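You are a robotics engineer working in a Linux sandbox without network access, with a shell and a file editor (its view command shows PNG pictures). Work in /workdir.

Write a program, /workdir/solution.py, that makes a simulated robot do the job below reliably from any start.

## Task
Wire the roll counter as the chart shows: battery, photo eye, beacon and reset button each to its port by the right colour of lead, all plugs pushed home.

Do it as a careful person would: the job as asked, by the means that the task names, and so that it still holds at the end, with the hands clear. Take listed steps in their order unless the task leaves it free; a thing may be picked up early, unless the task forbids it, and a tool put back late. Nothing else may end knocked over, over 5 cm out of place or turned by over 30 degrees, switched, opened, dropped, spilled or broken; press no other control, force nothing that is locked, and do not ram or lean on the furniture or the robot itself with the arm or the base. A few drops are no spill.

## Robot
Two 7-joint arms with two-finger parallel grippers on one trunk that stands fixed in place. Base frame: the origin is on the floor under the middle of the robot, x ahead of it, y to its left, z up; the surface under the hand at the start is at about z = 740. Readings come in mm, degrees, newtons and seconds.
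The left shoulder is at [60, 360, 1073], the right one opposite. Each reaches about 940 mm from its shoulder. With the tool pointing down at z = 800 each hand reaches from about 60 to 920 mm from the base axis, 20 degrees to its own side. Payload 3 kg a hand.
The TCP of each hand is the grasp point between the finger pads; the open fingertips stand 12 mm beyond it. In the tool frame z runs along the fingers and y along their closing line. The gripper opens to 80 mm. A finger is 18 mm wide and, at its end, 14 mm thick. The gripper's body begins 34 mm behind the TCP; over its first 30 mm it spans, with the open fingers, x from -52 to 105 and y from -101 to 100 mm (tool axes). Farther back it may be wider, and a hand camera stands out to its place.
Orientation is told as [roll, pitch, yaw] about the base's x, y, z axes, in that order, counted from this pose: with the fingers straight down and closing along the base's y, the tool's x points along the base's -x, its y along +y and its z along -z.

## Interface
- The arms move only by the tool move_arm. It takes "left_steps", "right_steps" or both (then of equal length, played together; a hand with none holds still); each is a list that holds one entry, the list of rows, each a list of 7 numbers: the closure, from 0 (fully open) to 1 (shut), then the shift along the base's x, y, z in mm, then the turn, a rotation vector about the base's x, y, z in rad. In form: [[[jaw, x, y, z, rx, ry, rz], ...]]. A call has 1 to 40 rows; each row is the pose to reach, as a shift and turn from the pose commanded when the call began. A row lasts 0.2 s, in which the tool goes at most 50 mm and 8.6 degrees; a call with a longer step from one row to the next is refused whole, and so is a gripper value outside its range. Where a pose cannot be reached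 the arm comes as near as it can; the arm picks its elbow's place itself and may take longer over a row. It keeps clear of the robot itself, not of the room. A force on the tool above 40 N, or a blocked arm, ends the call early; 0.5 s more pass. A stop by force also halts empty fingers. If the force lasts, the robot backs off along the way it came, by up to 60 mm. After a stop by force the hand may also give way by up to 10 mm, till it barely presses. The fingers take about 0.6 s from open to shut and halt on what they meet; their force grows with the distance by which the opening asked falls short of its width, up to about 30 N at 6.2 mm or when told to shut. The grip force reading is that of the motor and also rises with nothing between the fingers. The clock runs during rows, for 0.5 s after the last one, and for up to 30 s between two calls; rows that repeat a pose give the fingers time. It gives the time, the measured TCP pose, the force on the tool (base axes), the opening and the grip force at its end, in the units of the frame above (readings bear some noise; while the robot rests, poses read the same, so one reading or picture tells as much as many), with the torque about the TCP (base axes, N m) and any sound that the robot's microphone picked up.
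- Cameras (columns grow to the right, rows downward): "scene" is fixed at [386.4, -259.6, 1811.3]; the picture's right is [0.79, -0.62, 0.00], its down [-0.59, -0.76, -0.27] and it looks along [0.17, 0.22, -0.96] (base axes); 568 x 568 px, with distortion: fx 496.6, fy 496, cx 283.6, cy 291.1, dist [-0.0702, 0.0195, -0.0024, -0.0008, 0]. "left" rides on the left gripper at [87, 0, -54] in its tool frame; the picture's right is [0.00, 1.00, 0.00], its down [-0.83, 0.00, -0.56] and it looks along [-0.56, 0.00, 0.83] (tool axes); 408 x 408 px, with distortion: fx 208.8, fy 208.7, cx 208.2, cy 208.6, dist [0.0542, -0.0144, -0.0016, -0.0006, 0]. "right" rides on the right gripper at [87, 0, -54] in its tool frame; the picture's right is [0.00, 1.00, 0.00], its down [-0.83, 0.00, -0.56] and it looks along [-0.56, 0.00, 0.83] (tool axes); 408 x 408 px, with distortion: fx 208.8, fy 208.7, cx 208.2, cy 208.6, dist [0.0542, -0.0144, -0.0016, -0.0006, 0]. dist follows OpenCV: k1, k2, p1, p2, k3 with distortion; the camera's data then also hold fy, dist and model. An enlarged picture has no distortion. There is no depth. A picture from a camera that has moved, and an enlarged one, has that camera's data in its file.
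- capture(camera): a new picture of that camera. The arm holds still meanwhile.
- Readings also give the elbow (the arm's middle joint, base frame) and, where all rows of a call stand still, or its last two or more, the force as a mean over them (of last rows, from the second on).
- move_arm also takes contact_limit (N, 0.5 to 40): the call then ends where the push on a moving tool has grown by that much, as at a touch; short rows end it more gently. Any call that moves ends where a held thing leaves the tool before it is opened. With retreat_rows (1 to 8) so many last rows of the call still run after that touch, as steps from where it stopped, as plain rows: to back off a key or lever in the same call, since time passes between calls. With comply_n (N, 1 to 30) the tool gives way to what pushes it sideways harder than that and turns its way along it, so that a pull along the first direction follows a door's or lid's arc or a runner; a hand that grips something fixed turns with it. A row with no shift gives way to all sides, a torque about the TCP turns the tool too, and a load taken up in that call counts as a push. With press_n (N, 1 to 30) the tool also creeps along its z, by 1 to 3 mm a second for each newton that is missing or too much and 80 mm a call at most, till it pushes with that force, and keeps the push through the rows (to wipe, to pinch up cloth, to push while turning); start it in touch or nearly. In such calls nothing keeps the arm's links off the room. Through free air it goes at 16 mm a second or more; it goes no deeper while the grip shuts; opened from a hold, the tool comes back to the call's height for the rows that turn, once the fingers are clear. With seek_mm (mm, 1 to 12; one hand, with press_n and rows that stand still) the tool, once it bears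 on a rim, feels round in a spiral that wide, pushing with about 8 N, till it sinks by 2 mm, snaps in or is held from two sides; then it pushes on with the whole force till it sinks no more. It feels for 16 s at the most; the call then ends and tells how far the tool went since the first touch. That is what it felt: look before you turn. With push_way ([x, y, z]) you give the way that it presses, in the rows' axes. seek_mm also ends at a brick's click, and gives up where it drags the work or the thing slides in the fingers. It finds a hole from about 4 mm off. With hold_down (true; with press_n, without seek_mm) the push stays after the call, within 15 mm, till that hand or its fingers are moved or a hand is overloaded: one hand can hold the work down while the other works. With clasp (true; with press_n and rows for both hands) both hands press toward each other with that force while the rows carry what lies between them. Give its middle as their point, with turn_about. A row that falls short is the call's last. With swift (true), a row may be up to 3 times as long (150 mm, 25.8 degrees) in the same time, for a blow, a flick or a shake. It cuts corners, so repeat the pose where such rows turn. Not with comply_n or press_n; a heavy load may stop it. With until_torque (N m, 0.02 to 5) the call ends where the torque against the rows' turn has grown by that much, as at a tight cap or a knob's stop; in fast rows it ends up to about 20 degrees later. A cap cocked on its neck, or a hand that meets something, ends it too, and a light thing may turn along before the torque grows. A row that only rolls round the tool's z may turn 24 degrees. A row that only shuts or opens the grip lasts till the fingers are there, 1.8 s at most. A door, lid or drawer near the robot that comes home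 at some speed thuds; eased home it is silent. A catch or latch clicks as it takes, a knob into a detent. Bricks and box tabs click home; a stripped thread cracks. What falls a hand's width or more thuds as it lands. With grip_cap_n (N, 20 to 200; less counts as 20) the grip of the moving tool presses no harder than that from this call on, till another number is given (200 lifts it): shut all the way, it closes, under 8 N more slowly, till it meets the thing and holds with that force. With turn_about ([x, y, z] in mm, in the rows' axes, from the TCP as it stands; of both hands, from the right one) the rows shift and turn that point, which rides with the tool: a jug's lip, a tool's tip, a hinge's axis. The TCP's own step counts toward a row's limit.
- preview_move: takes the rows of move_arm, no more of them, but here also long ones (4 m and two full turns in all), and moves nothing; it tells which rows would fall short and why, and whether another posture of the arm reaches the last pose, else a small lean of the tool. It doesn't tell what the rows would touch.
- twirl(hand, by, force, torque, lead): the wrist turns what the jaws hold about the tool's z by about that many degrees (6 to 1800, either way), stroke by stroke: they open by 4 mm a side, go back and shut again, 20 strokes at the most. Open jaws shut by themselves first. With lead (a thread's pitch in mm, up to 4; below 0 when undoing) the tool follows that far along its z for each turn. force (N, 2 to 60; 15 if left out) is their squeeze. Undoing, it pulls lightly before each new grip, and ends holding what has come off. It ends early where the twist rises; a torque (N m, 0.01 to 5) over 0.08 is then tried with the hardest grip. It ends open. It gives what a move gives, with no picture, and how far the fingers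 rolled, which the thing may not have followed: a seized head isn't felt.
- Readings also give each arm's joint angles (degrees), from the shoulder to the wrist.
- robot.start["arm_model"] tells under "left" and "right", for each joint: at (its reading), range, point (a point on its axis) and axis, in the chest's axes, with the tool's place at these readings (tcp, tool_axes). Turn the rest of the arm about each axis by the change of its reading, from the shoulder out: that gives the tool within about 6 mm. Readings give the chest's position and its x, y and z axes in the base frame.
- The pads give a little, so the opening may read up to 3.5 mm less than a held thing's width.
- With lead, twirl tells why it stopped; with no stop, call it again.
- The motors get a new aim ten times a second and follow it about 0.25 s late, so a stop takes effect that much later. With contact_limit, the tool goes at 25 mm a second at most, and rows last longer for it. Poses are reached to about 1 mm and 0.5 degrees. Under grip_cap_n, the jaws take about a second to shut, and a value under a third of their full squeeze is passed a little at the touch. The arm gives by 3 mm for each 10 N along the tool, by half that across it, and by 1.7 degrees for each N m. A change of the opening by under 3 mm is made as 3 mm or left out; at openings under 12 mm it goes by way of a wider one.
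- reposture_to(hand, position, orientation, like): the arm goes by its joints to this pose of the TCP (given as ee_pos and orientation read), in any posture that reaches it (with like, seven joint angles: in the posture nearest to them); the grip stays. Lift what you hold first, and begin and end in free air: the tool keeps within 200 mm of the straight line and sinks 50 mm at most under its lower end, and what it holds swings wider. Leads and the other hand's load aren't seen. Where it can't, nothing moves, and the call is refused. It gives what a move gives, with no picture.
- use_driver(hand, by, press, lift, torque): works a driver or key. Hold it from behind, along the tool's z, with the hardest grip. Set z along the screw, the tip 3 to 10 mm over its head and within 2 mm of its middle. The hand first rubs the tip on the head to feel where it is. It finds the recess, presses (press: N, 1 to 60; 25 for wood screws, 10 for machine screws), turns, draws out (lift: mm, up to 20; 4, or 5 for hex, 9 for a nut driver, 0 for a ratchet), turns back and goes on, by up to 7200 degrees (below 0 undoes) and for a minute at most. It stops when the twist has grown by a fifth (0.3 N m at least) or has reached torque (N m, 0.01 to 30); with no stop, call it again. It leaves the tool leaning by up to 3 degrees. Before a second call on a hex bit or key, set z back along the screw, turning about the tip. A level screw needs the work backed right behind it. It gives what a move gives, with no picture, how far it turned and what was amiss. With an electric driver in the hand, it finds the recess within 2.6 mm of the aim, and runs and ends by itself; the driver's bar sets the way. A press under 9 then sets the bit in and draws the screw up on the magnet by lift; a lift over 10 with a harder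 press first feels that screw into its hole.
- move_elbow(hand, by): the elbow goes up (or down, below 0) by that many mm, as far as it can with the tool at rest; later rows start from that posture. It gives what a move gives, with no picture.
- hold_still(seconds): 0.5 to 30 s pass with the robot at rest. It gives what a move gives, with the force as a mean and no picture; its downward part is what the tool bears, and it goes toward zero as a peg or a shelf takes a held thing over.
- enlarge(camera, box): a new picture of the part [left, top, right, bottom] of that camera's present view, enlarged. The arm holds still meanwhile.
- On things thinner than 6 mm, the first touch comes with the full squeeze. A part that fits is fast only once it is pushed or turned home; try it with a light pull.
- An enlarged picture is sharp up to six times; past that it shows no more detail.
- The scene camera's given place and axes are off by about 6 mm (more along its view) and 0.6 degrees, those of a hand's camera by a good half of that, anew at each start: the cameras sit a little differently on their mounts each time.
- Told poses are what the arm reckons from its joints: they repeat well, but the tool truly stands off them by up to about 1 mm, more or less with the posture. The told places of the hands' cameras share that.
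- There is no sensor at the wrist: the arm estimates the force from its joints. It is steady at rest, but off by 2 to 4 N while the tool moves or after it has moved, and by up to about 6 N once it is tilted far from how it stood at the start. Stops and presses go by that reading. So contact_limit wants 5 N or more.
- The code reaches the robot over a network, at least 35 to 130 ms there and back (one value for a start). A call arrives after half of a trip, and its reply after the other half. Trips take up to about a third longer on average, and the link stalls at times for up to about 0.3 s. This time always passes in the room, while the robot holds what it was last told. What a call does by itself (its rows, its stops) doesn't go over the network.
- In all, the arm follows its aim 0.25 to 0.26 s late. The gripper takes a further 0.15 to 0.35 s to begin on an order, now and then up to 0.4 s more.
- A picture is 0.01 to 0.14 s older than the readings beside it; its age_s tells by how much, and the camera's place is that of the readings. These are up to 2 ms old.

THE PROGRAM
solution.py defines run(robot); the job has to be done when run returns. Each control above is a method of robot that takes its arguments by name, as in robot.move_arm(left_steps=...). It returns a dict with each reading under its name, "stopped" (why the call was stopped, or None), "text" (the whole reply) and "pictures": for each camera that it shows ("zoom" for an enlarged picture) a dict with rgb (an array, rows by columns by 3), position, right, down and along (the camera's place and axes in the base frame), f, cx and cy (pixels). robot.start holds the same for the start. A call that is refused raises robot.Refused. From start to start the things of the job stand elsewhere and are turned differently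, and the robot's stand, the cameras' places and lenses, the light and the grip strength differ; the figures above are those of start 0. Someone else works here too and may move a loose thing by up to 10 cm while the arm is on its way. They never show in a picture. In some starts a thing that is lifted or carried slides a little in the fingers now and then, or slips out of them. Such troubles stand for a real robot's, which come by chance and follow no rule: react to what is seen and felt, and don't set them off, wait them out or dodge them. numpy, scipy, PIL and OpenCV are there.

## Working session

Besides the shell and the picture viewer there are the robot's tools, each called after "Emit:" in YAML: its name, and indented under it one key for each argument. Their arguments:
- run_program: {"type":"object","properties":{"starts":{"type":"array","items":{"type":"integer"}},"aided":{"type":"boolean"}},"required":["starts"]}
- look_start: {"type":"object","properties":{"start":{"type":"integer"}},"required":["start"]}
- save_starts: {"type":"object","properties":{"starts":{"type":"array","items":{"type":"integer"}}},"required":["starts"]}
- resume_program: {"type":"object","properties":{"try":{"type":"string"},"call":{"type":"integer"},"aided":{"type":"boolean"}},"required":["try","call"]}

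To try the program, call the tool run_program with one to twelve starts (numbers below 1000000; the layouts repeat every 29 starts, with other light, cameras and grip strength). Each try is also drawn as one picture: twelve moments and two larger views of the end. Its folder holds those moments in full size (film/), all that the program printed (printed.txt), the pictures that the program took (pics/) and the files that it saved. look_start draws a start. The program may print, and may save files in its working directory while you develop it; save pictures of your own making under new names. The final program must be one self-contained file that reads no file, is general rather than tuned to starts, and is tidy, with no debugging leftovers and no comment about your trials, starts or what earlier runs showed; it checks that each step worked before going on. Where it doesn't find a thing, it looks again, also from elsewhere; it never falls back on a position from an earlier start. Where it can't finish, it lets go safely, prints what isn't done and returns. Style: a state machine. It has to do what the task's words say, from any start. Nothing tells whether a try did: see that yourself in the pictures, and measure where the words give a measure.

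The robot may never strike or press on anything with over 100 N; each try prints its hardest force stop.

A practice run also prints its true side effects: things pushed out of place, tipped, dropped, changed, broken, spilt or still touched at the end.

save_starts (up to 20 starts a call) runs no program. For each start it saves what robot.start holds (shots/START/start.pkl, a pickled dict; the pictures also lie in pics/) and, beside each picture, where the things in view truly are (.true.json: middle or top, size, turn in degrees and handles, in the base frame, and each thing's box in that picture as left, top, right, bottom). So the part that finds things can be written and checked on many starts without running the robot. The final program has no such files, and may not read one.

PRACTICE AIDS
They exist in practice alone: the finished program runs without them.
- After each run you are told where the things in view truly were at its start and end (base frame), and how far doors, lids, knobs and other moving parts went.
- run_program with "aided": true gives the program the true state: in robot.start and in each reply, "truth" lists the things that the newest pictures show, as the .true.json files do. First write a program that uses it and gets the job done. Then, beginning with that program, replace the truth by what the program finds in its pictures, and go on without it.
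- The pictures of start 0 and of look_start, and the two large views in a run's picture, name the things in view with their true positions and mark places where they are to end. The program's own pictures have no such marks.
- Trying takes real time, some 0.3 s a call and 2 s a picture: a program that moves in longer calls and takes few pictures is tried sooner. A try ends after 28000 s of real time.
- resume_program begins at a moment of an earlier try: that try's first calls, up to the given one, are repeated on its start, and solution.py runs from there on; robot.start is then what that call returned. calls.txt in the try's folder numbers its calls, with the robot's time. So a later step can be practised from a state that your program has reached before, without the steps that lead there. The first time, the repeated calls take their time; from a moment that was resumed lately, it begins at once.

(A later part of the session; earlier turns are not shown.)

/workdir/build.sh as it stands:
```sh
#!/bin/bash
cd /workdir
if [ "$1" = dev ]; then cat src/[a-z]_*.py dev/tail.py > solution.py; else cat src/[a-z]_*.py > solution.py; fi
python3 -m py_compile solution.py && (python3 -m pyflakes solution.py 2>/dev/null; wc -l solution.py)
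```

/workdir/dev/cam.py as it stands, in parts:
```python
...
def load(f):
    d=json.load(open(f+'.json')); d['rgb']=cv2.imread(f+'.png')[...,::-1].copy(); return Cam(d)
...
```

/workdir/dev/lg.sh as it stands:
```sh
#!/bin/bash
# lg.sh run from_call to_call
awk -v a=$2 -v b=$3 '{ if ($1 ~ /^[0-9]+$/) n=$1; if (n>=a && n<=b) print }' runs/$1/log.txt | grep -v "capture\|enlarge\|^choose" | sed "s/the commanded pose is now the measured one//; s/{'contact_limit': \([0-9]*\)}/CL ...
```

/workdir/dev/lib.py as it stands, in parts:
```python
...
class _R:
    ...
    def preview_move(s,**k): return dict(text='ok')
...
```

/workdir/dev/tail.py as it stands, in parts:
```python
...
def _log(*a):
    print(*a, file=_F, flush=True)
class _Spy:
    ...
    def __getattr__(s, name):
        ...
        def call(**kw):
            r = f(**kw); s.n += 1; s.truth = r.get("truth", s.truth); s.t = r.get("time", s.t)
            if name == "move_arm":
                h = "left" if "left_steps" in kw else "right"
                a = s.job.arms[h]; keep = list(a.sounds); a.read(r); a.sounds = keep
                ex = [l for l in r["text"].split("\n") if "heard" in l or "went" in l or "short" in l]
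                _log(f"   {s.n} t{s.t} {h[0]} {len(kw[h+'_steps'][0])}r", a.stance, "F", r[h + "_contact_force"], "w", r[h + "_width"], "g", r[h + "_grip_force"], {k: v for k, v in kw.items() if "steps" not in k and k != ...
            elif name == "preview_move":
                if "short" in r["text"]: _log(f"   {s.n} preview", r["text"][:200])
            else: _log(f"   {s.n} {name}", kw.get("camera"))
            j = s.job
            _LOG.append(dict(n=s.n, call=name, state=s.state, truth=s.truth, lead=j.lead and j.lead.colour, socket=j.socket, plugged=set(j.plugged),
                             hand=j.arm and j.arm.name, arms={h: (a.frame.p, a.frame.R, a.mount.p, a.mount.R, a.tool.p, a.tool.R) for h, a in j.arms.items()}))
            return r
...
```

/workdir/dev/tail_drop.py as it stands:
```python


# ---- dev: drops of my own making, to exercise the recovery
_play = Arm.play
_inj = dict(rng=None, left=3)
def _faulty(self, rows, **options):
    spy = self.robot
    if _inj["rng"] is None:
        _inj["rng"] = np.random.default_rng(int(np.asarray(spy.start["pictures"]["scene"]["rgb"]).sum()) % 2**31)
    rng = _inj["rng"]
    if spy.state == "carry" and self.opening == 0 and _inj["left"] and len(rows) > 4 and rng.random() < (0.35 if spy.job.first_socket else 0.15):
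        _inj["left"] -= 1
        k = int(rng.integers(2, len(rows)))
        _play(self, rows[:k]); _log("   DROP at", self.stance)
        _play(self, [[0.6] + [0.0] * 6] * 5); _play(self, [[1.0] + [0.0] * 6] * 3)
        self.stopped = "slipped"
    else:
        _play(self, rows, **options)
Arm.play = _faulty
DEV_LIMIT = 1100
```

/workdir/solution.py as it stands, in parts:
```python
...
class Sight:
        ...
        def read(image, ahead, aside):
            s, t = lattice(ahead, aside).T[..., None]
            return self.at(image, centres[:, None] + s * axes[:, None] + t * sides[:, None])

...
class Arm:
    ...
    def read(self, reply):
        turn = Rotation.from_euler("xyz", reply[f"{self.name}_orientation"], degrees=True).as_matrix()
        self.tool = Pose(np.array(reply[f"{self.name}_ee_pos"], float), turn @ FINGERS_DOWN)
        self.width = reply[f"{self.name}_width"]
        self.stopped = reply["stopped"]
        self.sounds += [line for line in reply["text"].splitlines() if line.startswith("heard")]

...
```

Emit:
run_program:
  starts: [303,304,135]
  aided: true

```text
start 303: the program ran to its end; ended at 642 s after 414 calls; force stops 0; side effects: none; picture: runs/023_start303/film.png
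truly, at the start (base frame, mm): blue lead middle [621.0, -461.0, 743.0]; blue plug middle [710.0, -383.0, 747.0], turned -59.0 degrees; blue plug middle [732.0, -421.0, 747.0], turned -59.0 degrees; red lead middle [619.0, 426.0, 743.0]; red plug middle [730.0, 396.0, 747.0], turned -116.0 degrees; red plug middle [711.0, 356.0, 747.0], turned -116.0 degrees; green lead middle [778.0, -225.0, 743.0]; green plug middle [904.0, -213.0, 747.0], turned -116.0 degrees; green plug middle [885.0, -253.0, 747.0], turned -116.0 degrees; yellow lead middle [756.0, 357.0, 747.0]; yellow plug middle [873.0, 365.0, 747.0], turned -97.0 degrees; yellow plug middle [868.0, 322.0, 747.0], turned -97.0 degrees
truly, at the end (base frame, mm): blue lead middle [610.0, 13.0, 769.0]; blue plug middle [697.0, -93.0, 780.0], turned -90.0 degrees; blue plug middle [697.0, 118.0, 780.0], turned -90.0 degrees; red lead middle [624.0, 174.0, 763.0]; red plug middle [695.0, 275.0, 780.0], turned -90.0 degrees; red plug middle [695.0, 73.0, 780.0], turned -90.0 degrees; green lead middle [614.0, -69.0, 764.0]; green plug middle [705.0, -175.0, 780.0], turned -90.0 degrees; green plug middle [705.0, 28.0, 780.0], turned -90.0 degrees; yellow lead middle [614.0, 90.0, 766.0]; yellow plug middle [697.0, -17.0, 780.0], turned -90.0 degrees; yellow plug middle [697.0, 193.0, 780.0], turned -90.0 degrees
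sDsDspci sDspcBsDspcBsHUci spci sDspci sDspci spci spci sDspci spci vFvFvFvFvFvFvFvF 8 t 641.8

start 304: the program ran to its end; ended at 663 s after 459 calls; force stops 0; side effects: none; picture: runs/023_start304/film.png
truly, at the start (base frame, mm): blue lead middle [616.0, -457.0, 743.0]; blue plug middle [728.0, -494.0, 747.0], turned -119.0 degrees; blue plug middle [707.0, -532.0, 747.0], turned -119.0 degrees; red lead middle [596.0, 190.0, 743.0]; red plug middle [693.0, 254.0, 747.0], turned -68.0 degrees; red plug middle [710.0, 213.0, 747.0], turned -68.0 degrees; green lead middle [783.0, -447.0, 743.0]; green plug middle [885.0, -380.0, 747.0], turned -67.0 degrees; green plug middle [902.0, -421.0, 747.0], turned -67.0 degrees; yellow lead middle [761.0, 264.0, 743.0]; yellow plug middle [868.0, 224.0, 747.0], turned -115.0 degrees; yellow plug middle [850.0, 184.0, 747.0], turned -115.0 degrees
truly, at the end (base frame, mm): blue lead middle [610.0, -137.0, 770.0]; blue plug middle [697.0, -243.0, 780.0], turned -90.0 degrees; blue plug middle [697.0, -32.0, 780.0], turned -90.0 degrees; red lead middle [617.0, 23.0, 768.0]; red plug middle [695.0, 125.0, 780.0], turned 92.0 degrees; red plug middle [695.0, -77.0, 780.0], turned 92.0 degrees; green lead middle [609.0, -230.0, 774.0]; green plug middle [705.0, -325.0, 780.0], turned -90.0 degrees; green plug middle [705.0, -122.0, 780.0], turned -90.0 degrees; yellow lead middle [601.0, -50.0, 767.0]; yellow plug middle [697.0, -167.0, 780.0], turned -90.0 degrees; yellow plug middle [697.0, 43.0, 780.0], turned -90.0 degrees
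sDspci spcBsDsDvFsDsDsHsDspci spcBspcBspci sDspci spci sDspci spci spci spci vFvFvFvFvFvFvFvF 8 t 663.0

start 135: the program ran to its end; ended at 1102 s after 6798 calls; force stops 0; side effects: none; picture: runs/023_start135/film.png
truly, at the start (base frame, mm): blue lead middle [764.0, -320.0, 743.0]; blue plug middle [865.0, -259.0, 747.0], turned -70.0 degrees; blue plug middle [880.0, -300.0, 747.0], turned -70.0 degrees; red lead middle [777.0, 318.0, 743.0]; red plug middle [893.0, 314.0, 747.0], turned -103.0 degrees; red plug middle [883.0, 271.0, 747.0], turned -103.0 degrees; green lead middle [684.0, -393.0, 744.0]; green plug middle [781.0, -314.0, 747.0], turned -56.0 degrees; green plug middle [799.0, -347.0, 747.0], turned -59.0 degrees; yellow lead middle [709.0, 454.0, 743.0]; yellow plug middle [825.0, 474.0, 747.0], turned -91.0 degrees; yellow plug middle [824.0, 430.0, 747.0], turned -91.0 degrees
truly, at the end (base frame, mm): blue lead middle [608.0, -38.0, 770.0]; blue plug middle [697.0, -143.0, 780.0], turned -90.0 degrees; blue plug middle [697.0, 67.0, 780.0], turned -90.0 degrees; red lead middle [580.0, 289.0, 751.0]; red plug middle [674.0, 397.0, 747.0], turned -58.0 degrees; red plug middle [695.0, 225.0, 780.0], turned -90.0 degrees; green lead middle [608.0, -301.0, 745.0]; green plug middle [713.0, -341.0, 747.0], turned 60.0 degrees; green plug middle [662.0, -434.0, 747.0], turned 28.0 degrees; yellow lead middle [708.0, 449.0, 743.0]; yellow plug middle [825.0, 474.0, 747.0], turned -88.0 degrees; yellow plug middle [824.0, 430.0, 747.0], turned -89.0 degrees
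spci sDspcBsDsHUvFsDHsDHsDHsDHsDHsDHsDHsDHsDHsDHsDHsDHsDHsDHsDHsDHsDHsDHsDHsDHsDHsDHsDHsDHsDHsDHsDHsDHsDHsDHsDHsDHsDHsDHsDHsDspci spci sDsDsHspcBspcB 0 t 1102.0
```

```bash
cd /workdir; grep -n "DROP" runs/023_start135/log.txt; dev/lg.sh 023_start135 58 175 230 | grep -v preview | head -150; grep preview runs/023_start135/log.txt | head -5
```

```text
88:   DROP at [-46.4 278.2  80.2  24.8  20. ]
7055:   DROP at [ -65.5 -235.1  150.4   24.8    0.3]
7078:   DROP at [ -17.9 -324.7  222.8   25.    14.3]
 58 t75.5 l 3r [-39.2 381.7 150. 0.4 23.1] F [1.0, 0.5, -1.1] w 31.5 g 0.1 
survey red 12 V t75.5 truth (-37 381 7 y28 t90) (-14 225 40 y0 t90)
 59 t77.0 l 4r [-110.5 330.3 249.4 -0. -0. ] F [1.1, 1.2, 1.3] w 79.9 g 0.0 
 60 t77.8 l 1r [-110.2 330. 249.5 -0.1 -0. ] F [1.9, 1.3, 1.1] w 79.9 g 0.0 
pick red 12 V t77.8 truth (-37 381 7 y28 t90) (-14 225 40 y0 t90)
 seen [-38.2 380.8] y28 288
 64 t81.3 l 6r [-45.4 376.4 138.2 25.1 28.2] F [-0.5, 0.8, 0.8] w 79.9 g 0.0 
 take [-45.9 376.2 16.6 25. 28.2] open 32 thick 14.0
 67 t83.6 l 5r [-46.3 376.6 36.3 25.2 28.6] F [-0.1, -0.2, 1.3] w 31.7 g 0.0 
 68 t85.0 l 1r [-45.7 376.4 15.7 24.6 28.2] F [-0.7, -0.2, 1.9] w 31.7 g 0.0 CL8 
 69 t86.4 l 2r [-45.6 376.3 15.5 24.6 28.2] F [-0.6, -0.1, 1.9] w 12.8 g 40.5 
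carry red 12 V t86.4 truth (-37 381 7 y28 t90) (-14 225 40 y0 t90)
 70 t88.3 l 7r [-46.4 278.2 80.2 24.8 20. ] F [-1.1, 0.9, 0.7] w 12.8 g 41.4 
 DROP at [-46.4 278.2 80.2 24.8 20. ]
 71 t90.3 l 5r [-46.5 277.8 80. 24.8 20. ] F [-0.9, 1.0, 1.3] w 31.9 g 0.0 
 72 t91.9 l 3r [-46.5 277.8 80.1 24.8 20. ] F [-0.9, 1.0, 1.3] w 0.0 g 31.9 
put_down red 12 V t91.9 truth (-27 287 7 y8 t90) (-14 225 40 y0 t90)
 73 t92.9 l 2r [-46.5 277.8 80. 24.8 20. ] F [-0.9, 1.0, 1.3] w 0.0 g 32.0 
 74 t94.2 l 2r [-46.5 277.8 80. 24.8 20. ] F [-1.0, 1.0, 1.3] w 25.9 g 0.0 
 75 t95.2 l 2r [-46.8 278.1 149.8 24.7 19.9] F [0.0, 1.1, -0.4] w 25.9 g 0.0 
survey red 12 V t95.2 truth (-27 287 7 y8 t90) (-14 225 40 y0 t90)
 76 t97.2 l 5r [-110. 329.6 250.4 0.1 0.1] F [2.7, -0.1, -0.4] w 79.9 g 0.1 
 77 t98.0 l 1r [-109.9 329.7 250.5 0.1 0.1] F [2.8, -0.2, -0.3] w 79.9 g 0.0 
shift_lead red 12 V t98.0 truth (-27 287 7 y8 t90) (-14 225 40 y0 t90)
 seen [-27.2 286.8] y9 288
 take [-94. 276.8 16.2 30. 2.7] open 23 thick 5.0
 81 t104.2 l 9r [-94. 277. 36.1 29.9 2.7] F [0.7, 1.3, 0.5] w 23.0 g 0.1 
 82 t105.5 l 1r [-93.6 277.1 16.6 29.9 2.7] F [0.2, 0.7, 2.0] w 23.0 g 0.1 CL8 
 83 t106.9 l 2r [-93.6 277. 16.7 29.9 3.2] F [0.1, 0.7, 1.5] w 2.7 g 41.4 
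 84 t108.9 l 7r [-93.9 376.5 30.5 30.2 -17.3] F [0.8, -0.5, 2.6] w 2.7 g 40.8 
 85 t110.0 l 1r [-93.8 376.8 17.4 30.2 -17.2] F [-0.4, -1.6, 1.7] w 2.7 g 41.0 CL8 
 86 t111.3 l 2r [-93.8 376.7 17.9 30.2 -17.2] F [-0.3, -1.9, 1.4] w 22.7 g 0.0 
 87 t112.5 l 3r [-94. 376.4 150.9 29.9 -17.2] F [-0.3, -0.9, -1.1] w 22.7 g 0.1 
survey red 12 V t112.5 truth (-34 397 7 y32 t90) (-14 225 40 y0 t90)
 88 t114.1 l 5r [-98.6 366. 172.3 23.3 -13.5] F [-0.8, 0.6, 1.4] w 79.7 g 0.1 left hand out of reach, : row 2 (row 2: joint 6, 7 at its end (1 is at the shoulder); short by 19.0 mm and 6.0 degrees)
 89 t114.8 l 1r [-98.6 366. 172.3 23.3 -13.5] F [-0.7, 0.6, 1.3] w 79.7 g 0.1 
lay_out_afresh red 12 V t114.8 truth (-34 397 7 y32 t90) (-14 225 40 y0 t90)
 seen [-35.6 397.4] y33 239
unplug red 12 V t114.8 truth (-34 397 7 y32 t90) (-14 225 40 y0 t90)
 take [-24. 225. 49.6 25. 0. ] open 26 thick 14.0
 94 t118.2 l 7r [-90.2 348.7 168.8 23.9 -11.7] F [0.7, 0.4, -0.1] w 26.1 g 0.2 left hand out of reach, : row 2 (row 2: joint 6, 7 at its end (1 is at the shoulder); short by 21.0 mm and 2.0 degrees)
 95 t119.0 l 1r [-90.2 348.7 168.9 23.9 -11.7] F [0.7, 0.4, 0.0] w 26.1 g 0.0 
check_plug red battery t119.0 truth (-34 397 7 y32 t90) (-14 225 40 y0 t90)
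 96 t120.5 l 11r [-89. 344.3 166.6 23.6 -15.5] F [-0.1, -0.3, -0.2] w 79.9 g 0.0 left hand out of reach, : row 1 (row 1: joint 6, 7 at its end (1 is at the shoulder); short by 6.0 mm and 4.0 degrees)
 97 t121.3 l 1r [-89. 344.2 166.6 23.6 -15.6] F [-0.2, -0.3, -0.2] w 79.9 g 0.0 
 gap red battery -3.5
feel_for_plug red battery t121.3 truth (-34 397 7 y32 t90) (-14 225 40 y0 t90)
 take [-24. 225. 49.6 25. 0. ] open 26 thick 14.0
 99 t122.8 l 7r [-79.6 324.6 162. 24.6 -13. ] F [-0.3, -0.6, -0.8] w 26.3 g 0.0 left hand out of reach, : row 2 (row 2: joint 6, 7 at its end (1 is at the shoulder); short by 13.0 mm and 2.0 degrees)
 100 t123.5 l 1r [-79.6 324.3 162. 24.6 -13. ] F [0.4, 0.4, -0.4] w 26.3 g 0.0 
survey red battery t123.5 truth (-34 397 7 y32 t90) (-14 225 40 y0 t90)
 101 t124.9 l 4r [-81. 325. 163. 24.7 -13. ] F [0.9, 0.1, 0.2] w 79.9 g 0.1 left hand out of reach, : row 1 (row 1: joint 6, 7 at its end (1 is at the shoulder); short by 22.0 mm and 7.0 degrees)
 102 t125.7 l 1r [-81. 325. 162.9 24.7 -13. ] F [0.9, 0.2, 0.2] w 79.9 g 0.1 
 105 t128.3 l 4r [-80. 326.7 162.8 24.6 -13. ] F [0.0, -0.3, 0.4] w 79.9 g 0.1 left hand out of reach, : row 1 (row 1: joint 6, 7 at its end (1 is at the shoulder); short by 40.0 mm and 6.0 degrees)
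 106 t129.1 l 1r [-80.1 326.6 162.9 24.7 -13. ] F [0.0, -0.4, 0.5] w 79.9 g 0.0 
 109 t131.7 l 6r [-81.3 323.5 163.3 24.7 -12.5] F [0.6, 0.1, 0.2] w 79.9 g 0.0 left hand out of reach, : row 1 (row 1: joint 6, 7 at its end (1 is at the shoulder); short by 35.0 mm and 5.0 degrees)
 110 t132.4 l 1r [-81.3 323.5 163.3 24.7 -12.5] F [0.6, 0.3, 0.2] w 79.9 g 0.0 
 113 t134.9 l 5r [-77.2 325. 163.2 24.6 -13.4] F [0.1, -1.0, -1.7] w 79.9 g 0.1 left hand out of reach, : row 1 (row 1: joint 6, 7 at its end (1 is at the shoulder); short by 36.0 mm and 6.0 degrees)
 114 t135.7 l 1r [-77.4 324.8 163.3 24.7 -13.3] F [0.3, -0.8, -1.5] w 79.9 g 0.0 
shift_lead red battery t135.7 truth (-34 397 7 y32 t90) (-14 225 40 y0 t90)
 seen [-35.7 397.1] y32 232
   92 preview left hand would fall short: row 2, 3, 4, 5, 6, 7, 8, 9, 10, 11, 12, 13, 14 (row 2: joint 6, 7 at its end (1 is at the shoulder); short by 3.0 mm and 3.0 degrees; another posture of the arm reaches the
   93 preview left hand would fall short: row 2, 3, 4, 5, 6, 7, 8, 9, 10, 11, 12 (row 2: joint 6, 7 at its end (1 is at the shoulder); short by 4.0 mm and 3.0 degrees; another posture of the arm reaches the last po
   117 preview left hand would fall short: row 2, 3, 4, 5, 6, 7, 8, 9, 10, 11, 12, 13, 14 (row 2: joint 6, 7 at its end (1 is at the shoulder); short by 4.0 mm and 4.0 degrees; another posture of the arm reaches the
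   118 preview left hand would fall short: row 2, 3, 4, 5, 6, 7, 8, 9, 10, 11, 12 (row 2: joint 6, 7 at its end (1 is at the shoulder); short by 5.0 mm and 4.0 degrees; another posture of the arm reaches the last po
   119 preview left hand would fall short: row 2, 3, 4, 5, 6, 7, 8, 9, 10, 11, 12, 13, 14 (row 2: joint 6, 7 at its end (1 is at the shoulder); short by 4.0 mm and 4.0 degrees; another posture of the arm reaches the
```

```bash
cd /workdir; cat src/f_plan.py
```

```text
# ---------------------------------------------------------------- planning

@dataclass(frozen=True)
class Grasp:
    stance: np.ndarray
    opening: float
    cost: float
    thickness: float    # of what it takes


def tip_drop(tilt):
    """How far the lowest edge of the fingertips is below the TCP."""
    return FINGERTIP * np.cos(np.radians(tilt)) + FINGER_WIDTH / 2 * np.sin(np.radians(tilt))


def spare_room(stance, opening, solids):
    """The hand's least gap to the solids on its way down to a stance."""
    return clearance([raised(stance, by) for by in (0, 25, 60, 120)], hand_shape(opening), solids)


def finger_room(clutter, stance):
    """How far to either side the fingers can reach in a stance before they stand on some of the clutter."""
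    offsets = (clutter - stance[:3]) @ tool_pose(stance).R
    in_line = (abs(offsets[:, 0]) < FINGER_WIDTH / 2 + 4) & (offsets[:, 2] < FINGERTIP + 0.5)
    return abs(offsets[in_line, 1]).min(initial=99) - CORD_RADIUS


def grasps_at(arm, point, courses, skews, thickness, tip_height, tilts, clutter, solids, margin=6):
    """The ways to close the fingers round something that runs through `point` along one of the courses.

    The hand may stand askew to it, since the pads turn it straight as they close.
    """
    grasps = []
    for course, askew, tilt in lattice(courses, skews, tilts):
        stance = stance_at(point * [1, 1, 0] + (tip_height + tip_drop(tilt)) * UP, tilt, arm.wrist_yaw(course + askew))
        snug = thickness / np.cos(np.radians(askew)) + FINGER_WIDTH * np.tan(np.radians(abs(askew)))
        play = min(2 * (finger_room(clutter, stance) - FINGER_THICKNESS - 1) - snug, 18)
        if play >= margin and arm.spare_reach(stance) > 0:
            gap = spare_room(stance, snug + play, solids)
            if gap >= margin:
                cost = 0.5 * abs(askew) + 0.4 * tilt + 2 * max(15 - gap, 0) + 1.5 * (18 - play) + 0.1 * abs(stance[4])
                grasps.append(Grasp(stance, snug + play, cost, thickness))
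    return sorted(grasps, key=lambda grasp: grasp.cost)


def plug_grasps(arm, plug, lay, solids, margin):
    """The ways to take a plug as it is to be held for plugging in, best first."""
    point = plug.point(BODY_LENGTH / 2 - GRIP_BEHIND)
    if not on_table(point):
        return []
    clutter = lay.clutter(but=plug)
    clutter = clutter[np.linalg.norm((clutter - plug.point(-25))[:, :2], axis=1) > 9]
    return grasps_at(arm, point, [plug.yaw], SKEWS, 2 * BODY_RADIUS, TIP_HEIGHT, [GRIP_TILT], clutter, solids, margin)


def seating_stance(stance, plug, lead, socket):
    """Where the hand is when the plug that it holds is home, leaning so as to level it if there is room."""
    tip = tool_pose(stance).inverse().apply(plug.point(BODY_LENGTH / 2 + lead.pin)) * [1, 0, 1]
    for tilt in np.linspace(stance[3] - plug.pitch, stance[3], 6):
        offset = tool_pose(stance_at([0, 0, 0], tilt, 0)).apply(tip)
        home = stance_at([lead.pin, SOCKETS[socket], SOCKET_HEIGHT] - offset, tilt, 0)
        if clearance([home], HAND, BOXES) > 3:
            break
    return home


def carrying_way(start, goal, lead, solids):
    """A low way for a plug to the front of a socket, round the end of the row if need be."""
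    plug = tool_pose(stance_at([0, 0, 0], GRIP_TILT, 0)).inverse().apply(
        lattice([0, GRIP_BEHIND, GRIP_BEHIND + lead.pin], [-BODY_RADIUS, BODY_RADIUS], [-tip_drop(GRIP_TILT)]))
    shape = np.r_[hand_shape(2 * BODY_RADIUS), plug]
    last = at_height(goal, max(goal[2], CARRY_HEIGHT))
    ways = [[at_height(start, CARRY_HEIGHT), last, goal]]
    for height in (CARRY_HEIGHT, 115, SAFE_HEIGHT):
        for yaw, x in lattice([start[4] / 2, start[4], 0], [goal[0], -130]):
            ways.append([at_height(start, height), stance_at([x, start[1], height], GRIP_TILT, yaw), last, goal])
    needed = min(12, clearance([start, goal], shape, solids) - 1)
    return next((way for way in ways if clearance(steps_along(way, 15), shape, solids) > needed), ways[-1])


def hoisting_way(start, goal, side):
    """A way that lifts a lead by one plug till it hangs free, and lays it out beside the row."""
    landing = side * max(side * goal[1] + 260, 440)
    return [at_height(start, 120),
            stance_at([55, landing, HOIST_HEIGHT], GRIP_TILT, 0),
            stance_at([10, landing - side * 150, 300], GRIP_TILT, 0),
            stance_at([-65, goal[1], SAFE_HEIGHT], GRIP_TILT, 0),
            at_height(goal, CARRY_HEIGHT), goal]


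def cord_grasps(arm, lay, solids):
    """The ways to pinch a lead's cord where it lies by itself: the index of its point and a grasp, for each."""
    tree = spatial.cKDTree(lay.cord)
    rest = Lay(lay.lead, lay.plugs, lay.cord[:0], lay.others).clutter()
    for i in np.unique(np.round(lay.cord / 10), axis=0, return_index=True)[1]:
        near = lay.cord[tree.query_ball_point(lay.cord[i], 11)]
        if len(near) > 5 and on_table(lay.cord[i], 3):
            point = lay.cord[tree.query_ball_point(lay.cord[i], 4)].mean(0)
            course = yaw_of(np.linalg.svd(near - near.mean(0))[2][0])
            along, across = abs((lay.cord - point) @ np.c_[heading(course), heading(course + 90)]).T
            apart = lay.cord[(along > 30) | (across > 5 + along ** 2 / 50)] + CORD_RADIUS * UP
            for grasp in grasps_at(arm, point, [course, course + 180], (0, -20, 20, -40, 40), 2 * CORD_RADIUS,
                                   PINCH_TIP_HEIGHT, [0, 15, 30], np.r_[apart, rest], solids)[:2]:
                yield i, grasp


def pinches(arm, lay, plug, solids):
    """Where a lead can be held to shift `plug`: (cost, grasp, length of cord up to it), best first.

    The plug itself, the cord next to it and the bend between two loose plugs give the surest result.
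    """
    found = []
    for ahead in (-7, 0, 7) if on_table(plug.centre) else ():
        grasps = grasps_at(arm, plug.point(ahead), [plug.yaw, plug.yaw + 180], WIDE_SKEWS, 2 * BODY_RADIUS,
                           2 * CORD_RADIUS + 0.8, [0], lay.clutter(but=plug), solids)
        found += [(grasp.cost + abs(ahead), grasp, 0) for grasp in grasps[:2]]
    if len(lay.cord) == 0:
        return found
    ends = spatial.cKDTree(lay.cord).query([each.point(-BODY_LENGTH) for each in (plug, *lay.plugs)])[1]
    lengths = sparse.csgraph.dijkstra(linked(lay.cord), indices=ends)
    for i, grasp in cord_grasps(arm, lay, solids):
        length = CORD_LENGTH - lengths[1:, i].min() if np.isinf(lengths[0, i]) else lengths[0, i]
        doubt = 10 + 0.6 * max(length - 30, 0)
        if len(lay.plugs) == 2:
            doubt = min(doubt, 0.6 * abs(length - CORD_LENGTH / 2))
        if 10 < length < CORD_LENGTH - 80:
            found.append((grasp.cost + min(doubt, 70), grasp, length))
    return sorted(found, key=lambda pinch: pinch[0])


def towed(start, goal, trailer):
    """By how many degrees something at `trailer` swings round while its hitch goes straight to `goal`."""
    back, bar = (start - goal)[:2], (trailer - start)[:2]
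    angle = wrap(yaw_of(bar) - yaw_of(back))
    shrink = np.exp(-np.linalg.norm(back) / np.linalg.norm(bar))
    return 2 * np.degrees(np.arctan(np.tan(np.radians(angle) / 2) * shrink)) - angle


def moved(plug, start, goal, swing):
    turn = pose_from([0, 0, 0, 0, 0, swing])
    return Plug(goal + turn.apply(plug.centre - start), turn.apply(plug.axis))


def place_cost(arm, plug, clutter, anchor, solids):
    """How poor a place this would be for a plug that is to be picked up, allowing for its doubt.

    A lead that is plugged in at `anchor` stays on the table, but draws back a plug that is far from there.
    """
    point = plug.point(BODY_LENGTH / 2 - GRIP_BEHIND) * [1, 1, 0] + GRIP_HEIGHT * UP
    stances = [stance_at(point, GRIP_TILT, arm.wrist_yaw(plug.yaw + askew)) for askew in (-15, 15)]
    gap = max(clearance([stance], hand_shape(36), solids) for stance in stances)
    crowd = np.linalg.norm((clutter - point)[:, :2], axis=1).min(initial=99)
    border, stretch = (150, 0) if anchor is None else (70, np.linalg.norm(plug.centre - anchor))
    return (3 * max(35 - gap, 0) + 3 * max(30 - max(map(arm.spare_reach, stances)), 0) + 3.5 * max(42 - crowd, 0)
            + 1.5 * max(TABLE_FRONT + border - plug.centre[0], 0) + 3 * max(abs(plug.centre[1]) + 110 - TABLE_SIDE, 0)
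            + 0.3 * max(abs(plug.yaw) - 20, 0) + 1.5 * max(stretch - 255, 0))


def resting_stance(arm, clutter, anchor, solids):
    """Where to put down a plug that is in the hand."""
    places = lattice(np.arange(-120, 100, 30), arm.side * np.arange(20, 480, 40), [GRIP_HEIGHT])
    place = min(places, key=lambda place: place_cost(arm, Plug(place, heading(0)), clutter, anchor, solids)
                + 0.1 * np.linalg.norm(place - arm.stance[:3]))
    return stance_at(place, arm.stance[3], 0)


def carries(arm, start, plug, lay, anchor, solids):
    """Short moves of a plug that is held closely: (cost, goal, swing) for each."""
    far_cord = lay.cord[np.linalg.norm(lay.cord - plug.centre, axis=1) > 70]
    clutter = np.concatenate([far_cord, Lay(lay.lead, lay.plugs, far_cord[:0], lay.others).clutter(but=plug)])
    front = lay.cord[:, 0].min(initial=0)
    for dx, dy, swing in lattice(np.arange(-125, 76, 25), np.arange(-125, 126, 25), [-20, 0, 20]):
        if 20 < np.hypot(dx, dy) < 140:
            goal = start + [dx, dy, 0]
            overhang = max(TABLE_FRONT - front - dx, 0) if dx < 0 else 0
            after = moved(plug, start, goal, swing)
            crossed = sum(other.beside(plug.centre) * other.beside(after.centre) < 0
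                          for other in lay.plugs if other is not plug)
            yield (0.3 * np.hypot(dx, dy) + 0.4 * abs(swing) + 0.7 * overhang + 50 * crossed
                   + place_cost(arm, after, clutter, anchor, solids)), goal, swing


def tows(arm, start, plug, lay, anchor, solids):
    """Straight tows of a lead with its plugs trailing: (cost, goal, swing) for each."""
    middle = np.mean([each.centre for each in lay.plugs], 0)
    others = spatial.cKDTree(np.r_[lay.others[:, :2], [[9e3, 0]]])
    for goal in lattice(np.arange(TABLE_FRONT + 12, 101, 30), arm.side * np.arange(20, 581, 35), [0]):
        angle = abs(wrap(yaw_of(middle - start) - yaw_of(start - goal)))
        if angle > 100 or np.linalg.norm(goal - start) < 40:
            continue
        hitches = np.linspace(start, goal, 7)[1:]
        trail = np.array([moved(each, start, hitch, towed(start, hitch, middle)).centre
                          for hitch in hitches for each in lay.plugs])
        swing = towed(start, goal, middle)
        yield (0.1 * np.linalg.norm(goal - start) + 0.4 * max(angle - 45, 0) + 4 * (gaps(trail, solids) < 5).sum()
               + 5 * (others.query(trail[:, :2])[0] < 15).sum() + 80 * lay.huddled
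               + place_cost(arm, moved(plug, start, goal, swing), lay.others, anchor, solids)), goal, swing


def plan_shift(arm, lay, plug, anchor, spent, solids):
    """Where to pinch a lead and how to move it, so that `plug` comes to lie in the open.

    `anchor` is where its cord leaves the other plug if that is in already; places in `spent`
    have been tried in vain. Returns the grasp and the way from it, or None.
    """
    plans, tried = [], []
    for cost, grasp, length in pinches(arm, lay, plug, solids):
        start = grasp.stance[:3] * [1, 1, 0]
        if any(np.linalg.norm(grasp.stance - other) < 40 for other in tried):
            continue
        tried.append(grasp.stance)
        cost += 60 * sum(np.linalg.norm(start - other) < 25 for other in spent)
        for more, goal, swing in (carries if length < 70 else tows)(arm, start, plug, lay, anchor, solids):
            end = stance_at(goal + grasp.stance[2] * UP, grasp.stance[3], grasp.stance[4] + swing)
            if (on_table(goal, 10) and arm.spare_reach(end) > 0
                    and (anchor is None or np.linalg.norm(goal - anchor) < CORD_LENGTH - length - 20)):
                plans.append((cost + more, grasp, end))
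        if len(tried) == 8:
            break
    for _, grasp, end in sorted(plans, key=lambda plan: plan[0])[:100]:
        for lift in (18, 45, 75):
            way = [raised(grasp.stance, lift), raised(end, lift), end]
            if clearance(steps_along(way, 15), hand_shape(grasp.opening), solids) > 5:
                if arm.reaches(arm.way_to(grasp.stance, solids) + way):
                    return grasp, way
                break
    return None


def plan_hang(arm, lay, solids):
    """Where to pinch a tangled lead, and a way that lets it hang out and lays it down with its plugs ahead.

    It is held a little off its middle, so that the plugs come to lie one behind the other.
    """
    if len(lay.cord) == 0:
        return None
    ends = np.mean([plug.centre for plug in lay.plugs] or lay.cord, 0)
    aside = min(arm.side * np.arange(385, 521, 35),
                key=lambda y: place_cost(arm, Plug(np.array([30, y, 0]), heading(0)), lay.others, None, solids))
    grasps = [grasp for _, grasp in cord_grasps(arm, lay, solids)]
    grasps.sort(key=lambda grasp: grasp.cost + abs(np.linalg.norm(grasp.stance[:3] - ends) - 140))
    for grasp in grasps[:20]:
        _, _, height, tilt, yaw = grasp.stance
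        end = stance_at([TABLE_FRONT + 35, aside, height], tilt, yaw - yaw_of(ends - grasp.stance[:3]))
        way = [raised(grasp.stance, SAFE_HEIGHT), end + [185, 0, 290, 0, 0], raised(end, 25), end]
        if arm.spare_reach(end) > 0 and arm.reaches(arm.way_to(grasp.stance, solids) + way):
            return grasp, way
    return None
```

```bash
cd /workdir; for f in runs/*/log.txt; do n=$(grep -c "out of reach" $f); m=$(grep -c "fall short" $f); [ $n -gt 0 -o $m -gt 0 ] && echo "$f $n $m $(grep -o 'joint [0-9, ]* at its end' $f | sort | uniq -c | tr '\n' ';' | tr -s ' ')"; done; head -c 600 runs/023_start135/calls.txt; grep -m2 "fall short" runs/023_start135/log.txt; python3 - <<'EOF'
import pickle
s=pickle.load(open('/workdir/shots/0/start.pkl','rb'))
print(s.keys())
for h in('left','right'):
    print(h,s['arm_model'][h])
EOF
```

```text
runs/009_start29/log.txt 9 0 
runs/009_start32/log.txt 1 0 
runs/009_start35/log.txt 7 0 
runs/009_start37/log.txt 2 0 
runs/010_start44/log.txt 1 0 
runs/011_start47/log.txt 0 5  5 joint 2, 7 at its end;
runs/012_start62/log.txt 0 5  5 joint 2, 7 at its end;
runs/016_start294/log.txt 0 2  2 joint 2, 7 at its end;
runs/016_start308/log.txt 0 1  1 joint 2, 7 at its end;
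runs/022_start419199/log.txt 0 4  4 joint 2, 7 at its end;
runs/023_start135/log.txt 85 6255  6340 joint 6, 7 at its end;
1 1.5 s move_arm
2 2.3 s move_arm
3 4.1 s move_arm
4 4.8 s move_arm
5 7.0 s move_arm
6 7.7 s move_arm
7 7.8 s capture
8 9.4 s move_arm
9 10.2 s move_arm
10 10.2 s capture
11 11.8 s move_arm
12 12.6 s move_arm
13 12.7 s capture
14 14.9 s move_arm
15 15.7 s move_arm
16 18.6 s move_arm
17 20.1 s move_arm
18 20.2 s capture
19 21.8 s move_arm
20 22.5 s move_arm
21 22.6 s capture
22 24.3 s move_arm
23 25.1 s move_arm
24 25.2 s capture
25 27.3 s move_arm
26 28.1 s move_arm
27 29.5 s move_arm
28 30.3 s move_arm
29 30.4 s capture
30 31.5 s enlarge
31 32.2 s preview_move
32 34.2 s move_arm
33 34.2 s enl   92 preview left hand would fall short: row 2, 3, 4, 5, 6, 7, 8, 9, 10, 11, 12, 13, 14 (row 2: joint 6, 7 at its end (1 is at the shoulder); short by 3.0 mm and 3.0 degrees; another posture of the arm reaches the
   93 preview left hand would fall short: row 2, 3, 4, 5, 6, 7, 8, 9, 10, 11, 12 (row 2: joint 6, 7 at its end (1 is at the shoulder); short by 4.0 mm and 3.0 degrees; another posture of the arm reaches the last po
dict_keys(['stopped', 'text', 'time', 'left_ee_pos', 'left_orientation', 'left_contact_force', 'left_torque', 'left_width', 'left_grip_force', 'left_joint angles', 'left_elbow', 'right_ee_pos', 'right_orientation', 'right_contact_force', 'right_torque', 'right_width', 'right_grip_force', 'right_joint angles', 'right_elbow', 'chest position', 'chest axes', 'pictures', 'arm_model'])
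left {'at': [6.6, 8.37, 5.39, 114.44, -0.9, 57.15, 12.46], 'range': [[-164.0, 164.0], [-99.0, 99.0], [-164.0, 164.0], [6.0, 174.0], [-164.0, 164.0], [-33.0, 179.0], [-209.0, 119.0]], 'point': [[60.0, 360.0, 0.0], [60.0, 360.0, 0.0], [105.7, 354.7, 312.6], [185.5, 337.7, 300.7], [544.7, 259.8, 162.2], [544.7, 259.8, 162.2], [630.8, 240.8, 55.3]], 'axis': [[0.0, 0.0, -1.0], [0.1149, 0.9934, 0.0], [-0.1446, 0.0167, -0.9893], [0.2067, 0.9783, -0.0137], [-0.8211, 0.1811, 0.5413], [0.2151, 0.9766, -0.0004], [-0.0013, 0.0007, 1.0]], 'slides': [False, False, False, False, False, False, False], 'tcp': [630.9, 240.8, -44.7], 'tool_axes': [[-1.0, -0.0007, -0.0013], [-0.0007, 1.0, -0.0007], [0.0013, -0.0007, -1.0]]}
right {'at': [16.8, -9.8, 5.58, 133.9, 1.15, 55.88, 21.69], 'range': [[-164.0, 164.0], [-99.0, 99.0], [-164.0, 164.0], [6.0, 174.0], [-164.0, 164.0], [-33.0, 179.0], [-209.0, 119.0]], 'point': [[60.0, -360.0, 0.0], [60.0, -360.0, 0.0], [8.5, -375.5, 311.4], [83.7, -344.5, 325.4], [421.5, -208.6, 178.1], [421.5, -208.6, 178.1], [503.3, -176.1, 71.1]], 'axis': [[0.0, 0.0, 1.0], [-0.289, 0.9573, 0.0], [-0.1629, -0.0492, 0.9854], [-0.3793, 0.9251, -0.0165], [0.7693, 0.3054, -0.5612], [-0.3689, 0.9295, 0.0001], [-0.0003, 0.0, -1.0]], 'slides': [False, False, False, False, False, False, False], 'tcp': [503.2, -176.1, -28.9], 'tool_axes': [[-1.0, 0.0008, 0.0003], [0.0008, 1.0, 0.0], [-0.0003, 0.0, -1.0]]}
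```

```bash
cd /workdir; python3 - <<'EOF'
p='dev/tail.py'; s=open(p).read()
s=s.replace('''"g", r[h + "_grip_force"], {k''','''"g", r[h + "_grip_force"], "J", np.round(r[h + "_joint angles"]).astype(int), {k''')
s=s.replace('''            if name == "move_arm":
                h = "left" if "left_steps" in kw else "right"''','''            if name == "reposture_to":
                _log(f"   {s.n} t{s.t} REPOSTURE", kw, r[kw["hand"] + "_joint angles"], r["stopped"])
            elif name == "move_arm":
                h = "left" if "left_steps" in kw else "right"''')
open(p,'w').write(s)
EOF
./build.sh dev; cat dev/tail_drop.py >> solution.py; echo "DEV_LIMIT = 114" >> solution.py
```

```text
1383 solution.py
```

Emit:
run_program:
  starts: [135]
  aided: true

```text
start 135: the program ran to its end; ended at 118 s after 89 calls; force stops 0; side effects: cnt yellow lead b is still touched; picture: runs/024_start135/film.png
truly, at the start (base frame, mm): blue lead middle [764.0, -320.0, 743.0]; blue plug middle [865.0, -259.0, 747.0], turned -70.0 degrees; blue plug middle [880.0, -300.0, 747.0], turned -70.0 degrees; red lead middle [777.0, 318.0, 743.0]; red plug middle [893.0, 314.0, 747.0], turned -103.0 degrees; red plug middle [883.0, 271.0, 747.0], turned -103.0 degrees; green lead middle [684.0, -393.0, 744.0]; green plug middle [781.0, -314.0, 747.0], turned -56.0 degrees; green plug middle [799.0, -347.0, 747.0], turned -59.0 degrees; yellow lead middle [709.0, 454.0, 743.0]; yellow plug middle [825.0, 474.0, 747.0], turned -91.0 degrees; yellow plug middle [824.0, 430.0, 747.0], turned -91.0 degrees
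truly, at the end (base frame, mm): blue lead middle [764.0, -320.0, 743.0]; blue plug middle [865.0, -259.0, 747.0], turned -70.0 degrees; blue plug middle [880.0, -300.0, 747.0], turned -70.0 degrees; red lead middle [613.0, 123.0, 763.0]; red plug middle [695.0, 23.0, 780.0], turned -90.0 degrees; red plug middle [695.0, 225.0, 780.0], turned -90.0 degrees; green lead middle [684.0, -393.0, 744.0]; green plug middle [781.0, -314.0, 747.0], turned -56.0 degrees; green plug middle [799.0, -347.0, 747.0], turned -59.0 degrees; yellow lead middle [709.0, 449.0, 743.0]; yellow plug middle [825.0, 474.0, 747.0], turned -88.0 degrees; yellow plug middle [824.0, 431.0, 747.0], turned -90.0 degrees
spci sDspci sp 0 t 117.8
```

```bash
cd /workdir; ls runs | tail -5; grep " J " runs/024_start135/log.txt | sed 's/F \[[^]]*\] w [0-9.]* g [0-9.]*//; s/{.*//; s/  */ /g' | cut -c1-120 | sed -n '1,4p;18,70p'; tail -3 solution.py
```

```text
022_start801099
023_start135
023_start303
023_start304
024_start135
 1 t2.3 l 4r [-149.1 429.7 280.1 -0. 0.3] J [ -4 -2 -4 129 0 53 -9] 
 2 t3.8 l 1r [-149.5 430.1 280. -0. 0.3] J [ -4 -2 -4 130 0 53 -9] 
 3 t5.6 r 6r [-150.5 -430. 280.3 0. 0.2] J [ -2 -5 -6 132 0 53 -7] 
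 4 t6.4 r 1r [-150.3 -430. 280.4 -0.1 0.1] J [ -2 -5 -6 132 0 53 -6] 
 23 t26.4 r 1r [ -69.5 -170.1 110.1 19.7 35. ] J [-13 30 27 126 -28 10 2] 
 25 t28.7 r 8r [-150.7 -430. 280.6 0.3 0.1] J [-39 -6 31 133 4 52 -10] 
 26 t29.5 r 1r [-150.7 -430. 280.6 0.1 0.1] J [-39 -6 31 133 4 53 -10] 
 27 t31.6 l 3r [-110.1 331.2 250.1 0.1 -0.2] J [-34 5 38 126 -4 50 6] 
 28 t33.1 l 1r [-109.9 329.5 250. 0.1 -0.2] J [-34 5 38 126 -4 50 6] 
 32 t37.1 l 7r [163.9 274.3 137.2 24.8 -13.7] J [-14 56 27 75 -32 30 8] 
 35 t39.7 l 5r [165.2 272.4 36.2 25.2 -12.9] J [-11 68 24 69 -34 24 9] 
 36 t41.0 l 1r [163.8 271.8 16.3 25.2 -13. ] J [-11 70 23 67 -34 23 9] 
 37 t42.4 l 2r [163.9 272.3 16.8 25. -13.1] J [-10 70 22 67 -34 23 10] 
 38 t47.1 l 21r [ 54.5 495.2 409.5 25.1 -0.2] J [-47 19 40 95 -10 46 -5] 
 39 t52.1 l 22r [-48.1 234.3 44.1 25. 0.2] J [ 0 38 5 116 -77 5 80] 
 40 t53.1 l 2r [-47.4 235.3 44.2 24.9 0.2] J [ -1 38 5 116 -77 5 79] 
 42 t54.4 l 3r [-40.2 225.9 49.2 25.1 -0.3] J [ -1 38 7 116 -74 6 76] 
 43 t57.4 l 12r [-24.5 225.2 49.8 24.6 -0.4] J [ -3 39 10 113 -69 9 70] 
 44 t59.6 l 2r [-24.5 225.2 49.8 24.6 -0.4] J [ -3 39 10 113 -69 8 70] 
 45 t60.3 l 1r [-30.2 224.9 61.6 25. -0.3] J [ -3 37 10 115 -69 8 71] 
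 46 t61.5 l 2r [-30. 225.1 151.2 25. -0.3] J [-13 26 22 122 -53 15 54] 
 47 t63.3 l 4r [-110.3 329.4 249.4 0.1 0.3] J [-42 6 46 126 -5 50 8] 
 48 t64.1 l 1r [-110.3 329.4 249.4 0.1 0.3] J [-42 6 46 126 -5 50 8] 
 52 t70.3 l 10r [-36.1 432.9 37.8 0.1 42.2] J [-31 42 24 110 -29 35 54] 
 53 t71.7 l 1r [-37.2 433.8 17.4 0.2 42.7] J [-30 44 22 109 -29 32 55] 
 54 t73.1 l 2r [-36.8 433.9 17.5 -0.1 42.7] J [-30 44 23 109 -29 33 55] 
 55 t74.7 l 5r [-36.4 382.7 32.8 -0.1 22.6] J [-29 43 27 110 -32 35 42] 
 56 t75.8 l 1r [-37.2 383.7 18.9 0.2 22.1] J [-29 44 26 110 -33 33 41] 
 57 t77.3 l 2r [-37.4 383.8 19. 0.2 22.2] J [-29 44 26 110 -33 33 41] 
 58 t78.7 l 3r [-37.4 383.6 149.9 0.3 22.2] J [-35 29 35 113 -24 45 36] 
 59 t80.3 l 3r [-109.6 330.4 250.7 -0.3 0.2] J [-45 6 49 126 -6 50 8] 
 60 t81.1 l 1r [-109.6 330.5 250.7 -0.3 0.2] J [-45 6 49 126 -6 50 8] 
 64 t84.4 l 5r [-44.8 378.1 137. 25.3 27.6] J [-22 23 18 125 -62 17 78] 
 67 t86.8 l 5r [-46. 378.5 36. 25.2 27.2] J [-14 37 8 117 -82 13 98] 
 68 t88.2 l 1r [-45.4 378. 16. 24.6 27.3] J [-14 40 7 115 -84 12 100] 
 69 t89.5 l 2r [-45.5 378. 15.9 24.6 27.4] J [-14 40 7 115 -84 12 100] 
 70 t94.3 l 21r [-48.4 32.9 44.2 25.1 -0.2] J [ 7 47 22 102 -73 25 85] 
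 71 t95.3 l 2r [-47.7 32.3 43.9 25. 0.3] J [ 7 47 22 102 -72 25 85] 
 73 t96.6 l 3r [-39.9 22.4 49.4 24.7 -0.4] J [ 7 48 23 100 -70 27 82] 
 74 t99.5 l 12r [-25.1 22.8 49. 24.2 -0.4] J [ 7 50 24 97 -68 28 78] 
 75 t101.5 l 7r [-25. 22.7 49. 24. -0.4] J [ 6 50 24 97 -67 28 78] 
 76 t103.7 l 2r [-25.1 22.8 49. 24. -0.4] J [ 7 50 24 97 -67 28 78] 
 77 t104.7 l 1r [-27. 22.4 61.3 24.9 -0.1] J [ 6 48 24 98 -68 27 79] 
 78 t105.7 l 2r [-26.9 22.7 149.6 24.8 -0.1] J [ 2 38 30 103 -58 32 70] 
 79 t107.9 l 8r [-110.3 329.5 251.4 0.2 -0.2] J [-50 7 54 126 -7 50 8] 
 80 t108.7 l 1r [-110.3 329.5 251.2 -0. -0.1] J [-50 7 54 126 -7 50 8] 
 84 t112.4 l 6r [102.8 430.8 135.4 24.7 0. ] J [-33 47 30 94 -40 23 19] 
 87 t115.0 l 5r [104. 430.5 37.2 25.2 0. ] J [-28 57 23 89 -46 16 24] 
 88 t116.4 l 1r [104. 430. 16.6 25.2 -0.1] J [-26 60 21 87 -46 14 24] 
 89 t117.8 l 2r [104. 430.9 16.6 25.3 -0.6] J [-27 60 22 87 -46 14 23] 
Arm.play = _faulty
DEV_LIMIT = 1100
DEV_LIMIT = 114
```

```bash
cd /workdir; cat > solution.py <<'EOF'
def run(robot):
    s = robot.start
    print(s["left_joint angles"], s["left_ee_pos"], s["left_orientation"], s["left_elbow"])
    rows = [[0, 0, 0, 40, 0, 0.1, 0], [0, 0, 0, 80, 0, 0.2, 0], [0, 0, 0, 100, 0, 0.3, 0], [0, 0, 0, 100, 0, 0.42, 0]]
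    print(robot.preview_move(left_steps=[rows])["text"][:700])
    p = list(s["left_ee_pos"]); p[2] += 130
    try:
        r = robot.reposture_to(hand="left", position=p, orientation=[0, 0, 0], like=[0, 0, 0, 125, 0, 55, 0])
        print(r["text"][:900])
    except robot.Refused as e:
        print("refused", e)
EOF
```

```text
(no output)
```

Emit:
resume_program:
  try: "023_start135"
  call: 87
  aided: true

```text
start 135: the program ran to its end; ended at 116 s after 2 calls; force stops 0; side effects: none; picture: runs/025_start135/film.png
truly, at the start (base frame, mm): blue lead middle [764.0, -320.0, 743.0]; blue plug middle [865.0, -259.0, 747.0], turned -70.0 degrees; blue plug middle [880.0, -300.0, 747.0], turned -70.0 degrees; red lead middle [777.0, 318.0, 743.0]; red plug middle [893.0, 314.0, 747.0], turned -103.0 degrees; red plug middle [883.0, 271.0, 747.0], turned -103.0 degrees; green lead middle [684.0, -393.0, 744.0]; green plug middle [781.0, -314.0, 747.0], turned -56.0 degrees; green plug middle [799.0, -347.0, 747.0], turned -59.0 degrees; yellow lead middle [709.0, 454.0, 743.0]; yellow plug middle [825.0, 474.0, 747.0], turned -91.0 degrees; yellow plug middle [824.0, 430.0, 747.0], turned -91.0 degrees
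truly, at the end (base frame, mm): blue lead middle [764.0, -320.0, 743.0]; blue plug middle [865.0, -259.0, 747.0], turned -70.0 degrees; blue plug middle [880.0, -300.0, 747.0], turned -70.0 degrees; red lead middle [580.0, 289.0, 751.0]; red plug middle [674.0, 397.0, 747.0], turned -58.0 degrees; red plug middle [695.0, 225.0, 780.0], turned -90.0 degrees; green lead middle [684.0, -393.0, 744.0]; green plug middle [781.0, -314.0, 747.0], turned -56.0 degrees; green plug middle [799.0, -347.0, 747.0], turned -59.0 degrees; yellow lead middle [708.0, 449.0, 743.0]; yellow plug middle [825.0, 474.0, 747.0], turned -88.0 degrees; yellow plug middle [824.0, 430.0, 747.0], turned -89.0 degrees
[-8.5, 24.4, -6.6, 117.5, -122.5, -21.4, 97.5] [614.3, 375.9, 891.4] [-0.3, -29.9, -17.1] [262.0, 399.8, 1326.9]
left hand would fall short: row 2, 3, 4 (row 2: joint 6, 7 at its end (1 is at the shoulder); short by 42.0 mm and 6.0 degrees; another posture of the arm reaches the last pose)
time: 116.2
left_ee_pos: [614.3, 375.9, 1021.8]
left_orientation: [0.0, -0.2, 0.0]
left_contact_force: [1.4, 1.0, -1.3]
left_torque: [-0.03, 0.14, -0.13]
left_width: 22.7
left_grip_force: 0.2
left_joint angles: [-3.9, 4.1, 2.3, 121.2, -0.2, 54.6, -1.6]
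left_elbow: [165.0, 364.1, 1382.0]
right_ee_pos: [552.5, -427.4, 1019.7]
right_orientation: [-0.2, 0.1, -0.9]
right_contact_force: [0.3, 0.7, -0.1]
right_torque: [0.14, 0.15, -0.06]
right_width: 79.9
right_grip_force: 0.0
right_joint angles: [-38.4, -5.8, 30.2, 132.5, 3.4, 52.7, -9.4]
right_elbow: [115.9, -352.0, 1395.2]
chest position: [0.1, -0.3, 1072.9]
chest axes: [[1.0, 0.0, 0.0], [0.0, 1.0, 0.0001], [0.0, -0.0001, 1.0]]
```

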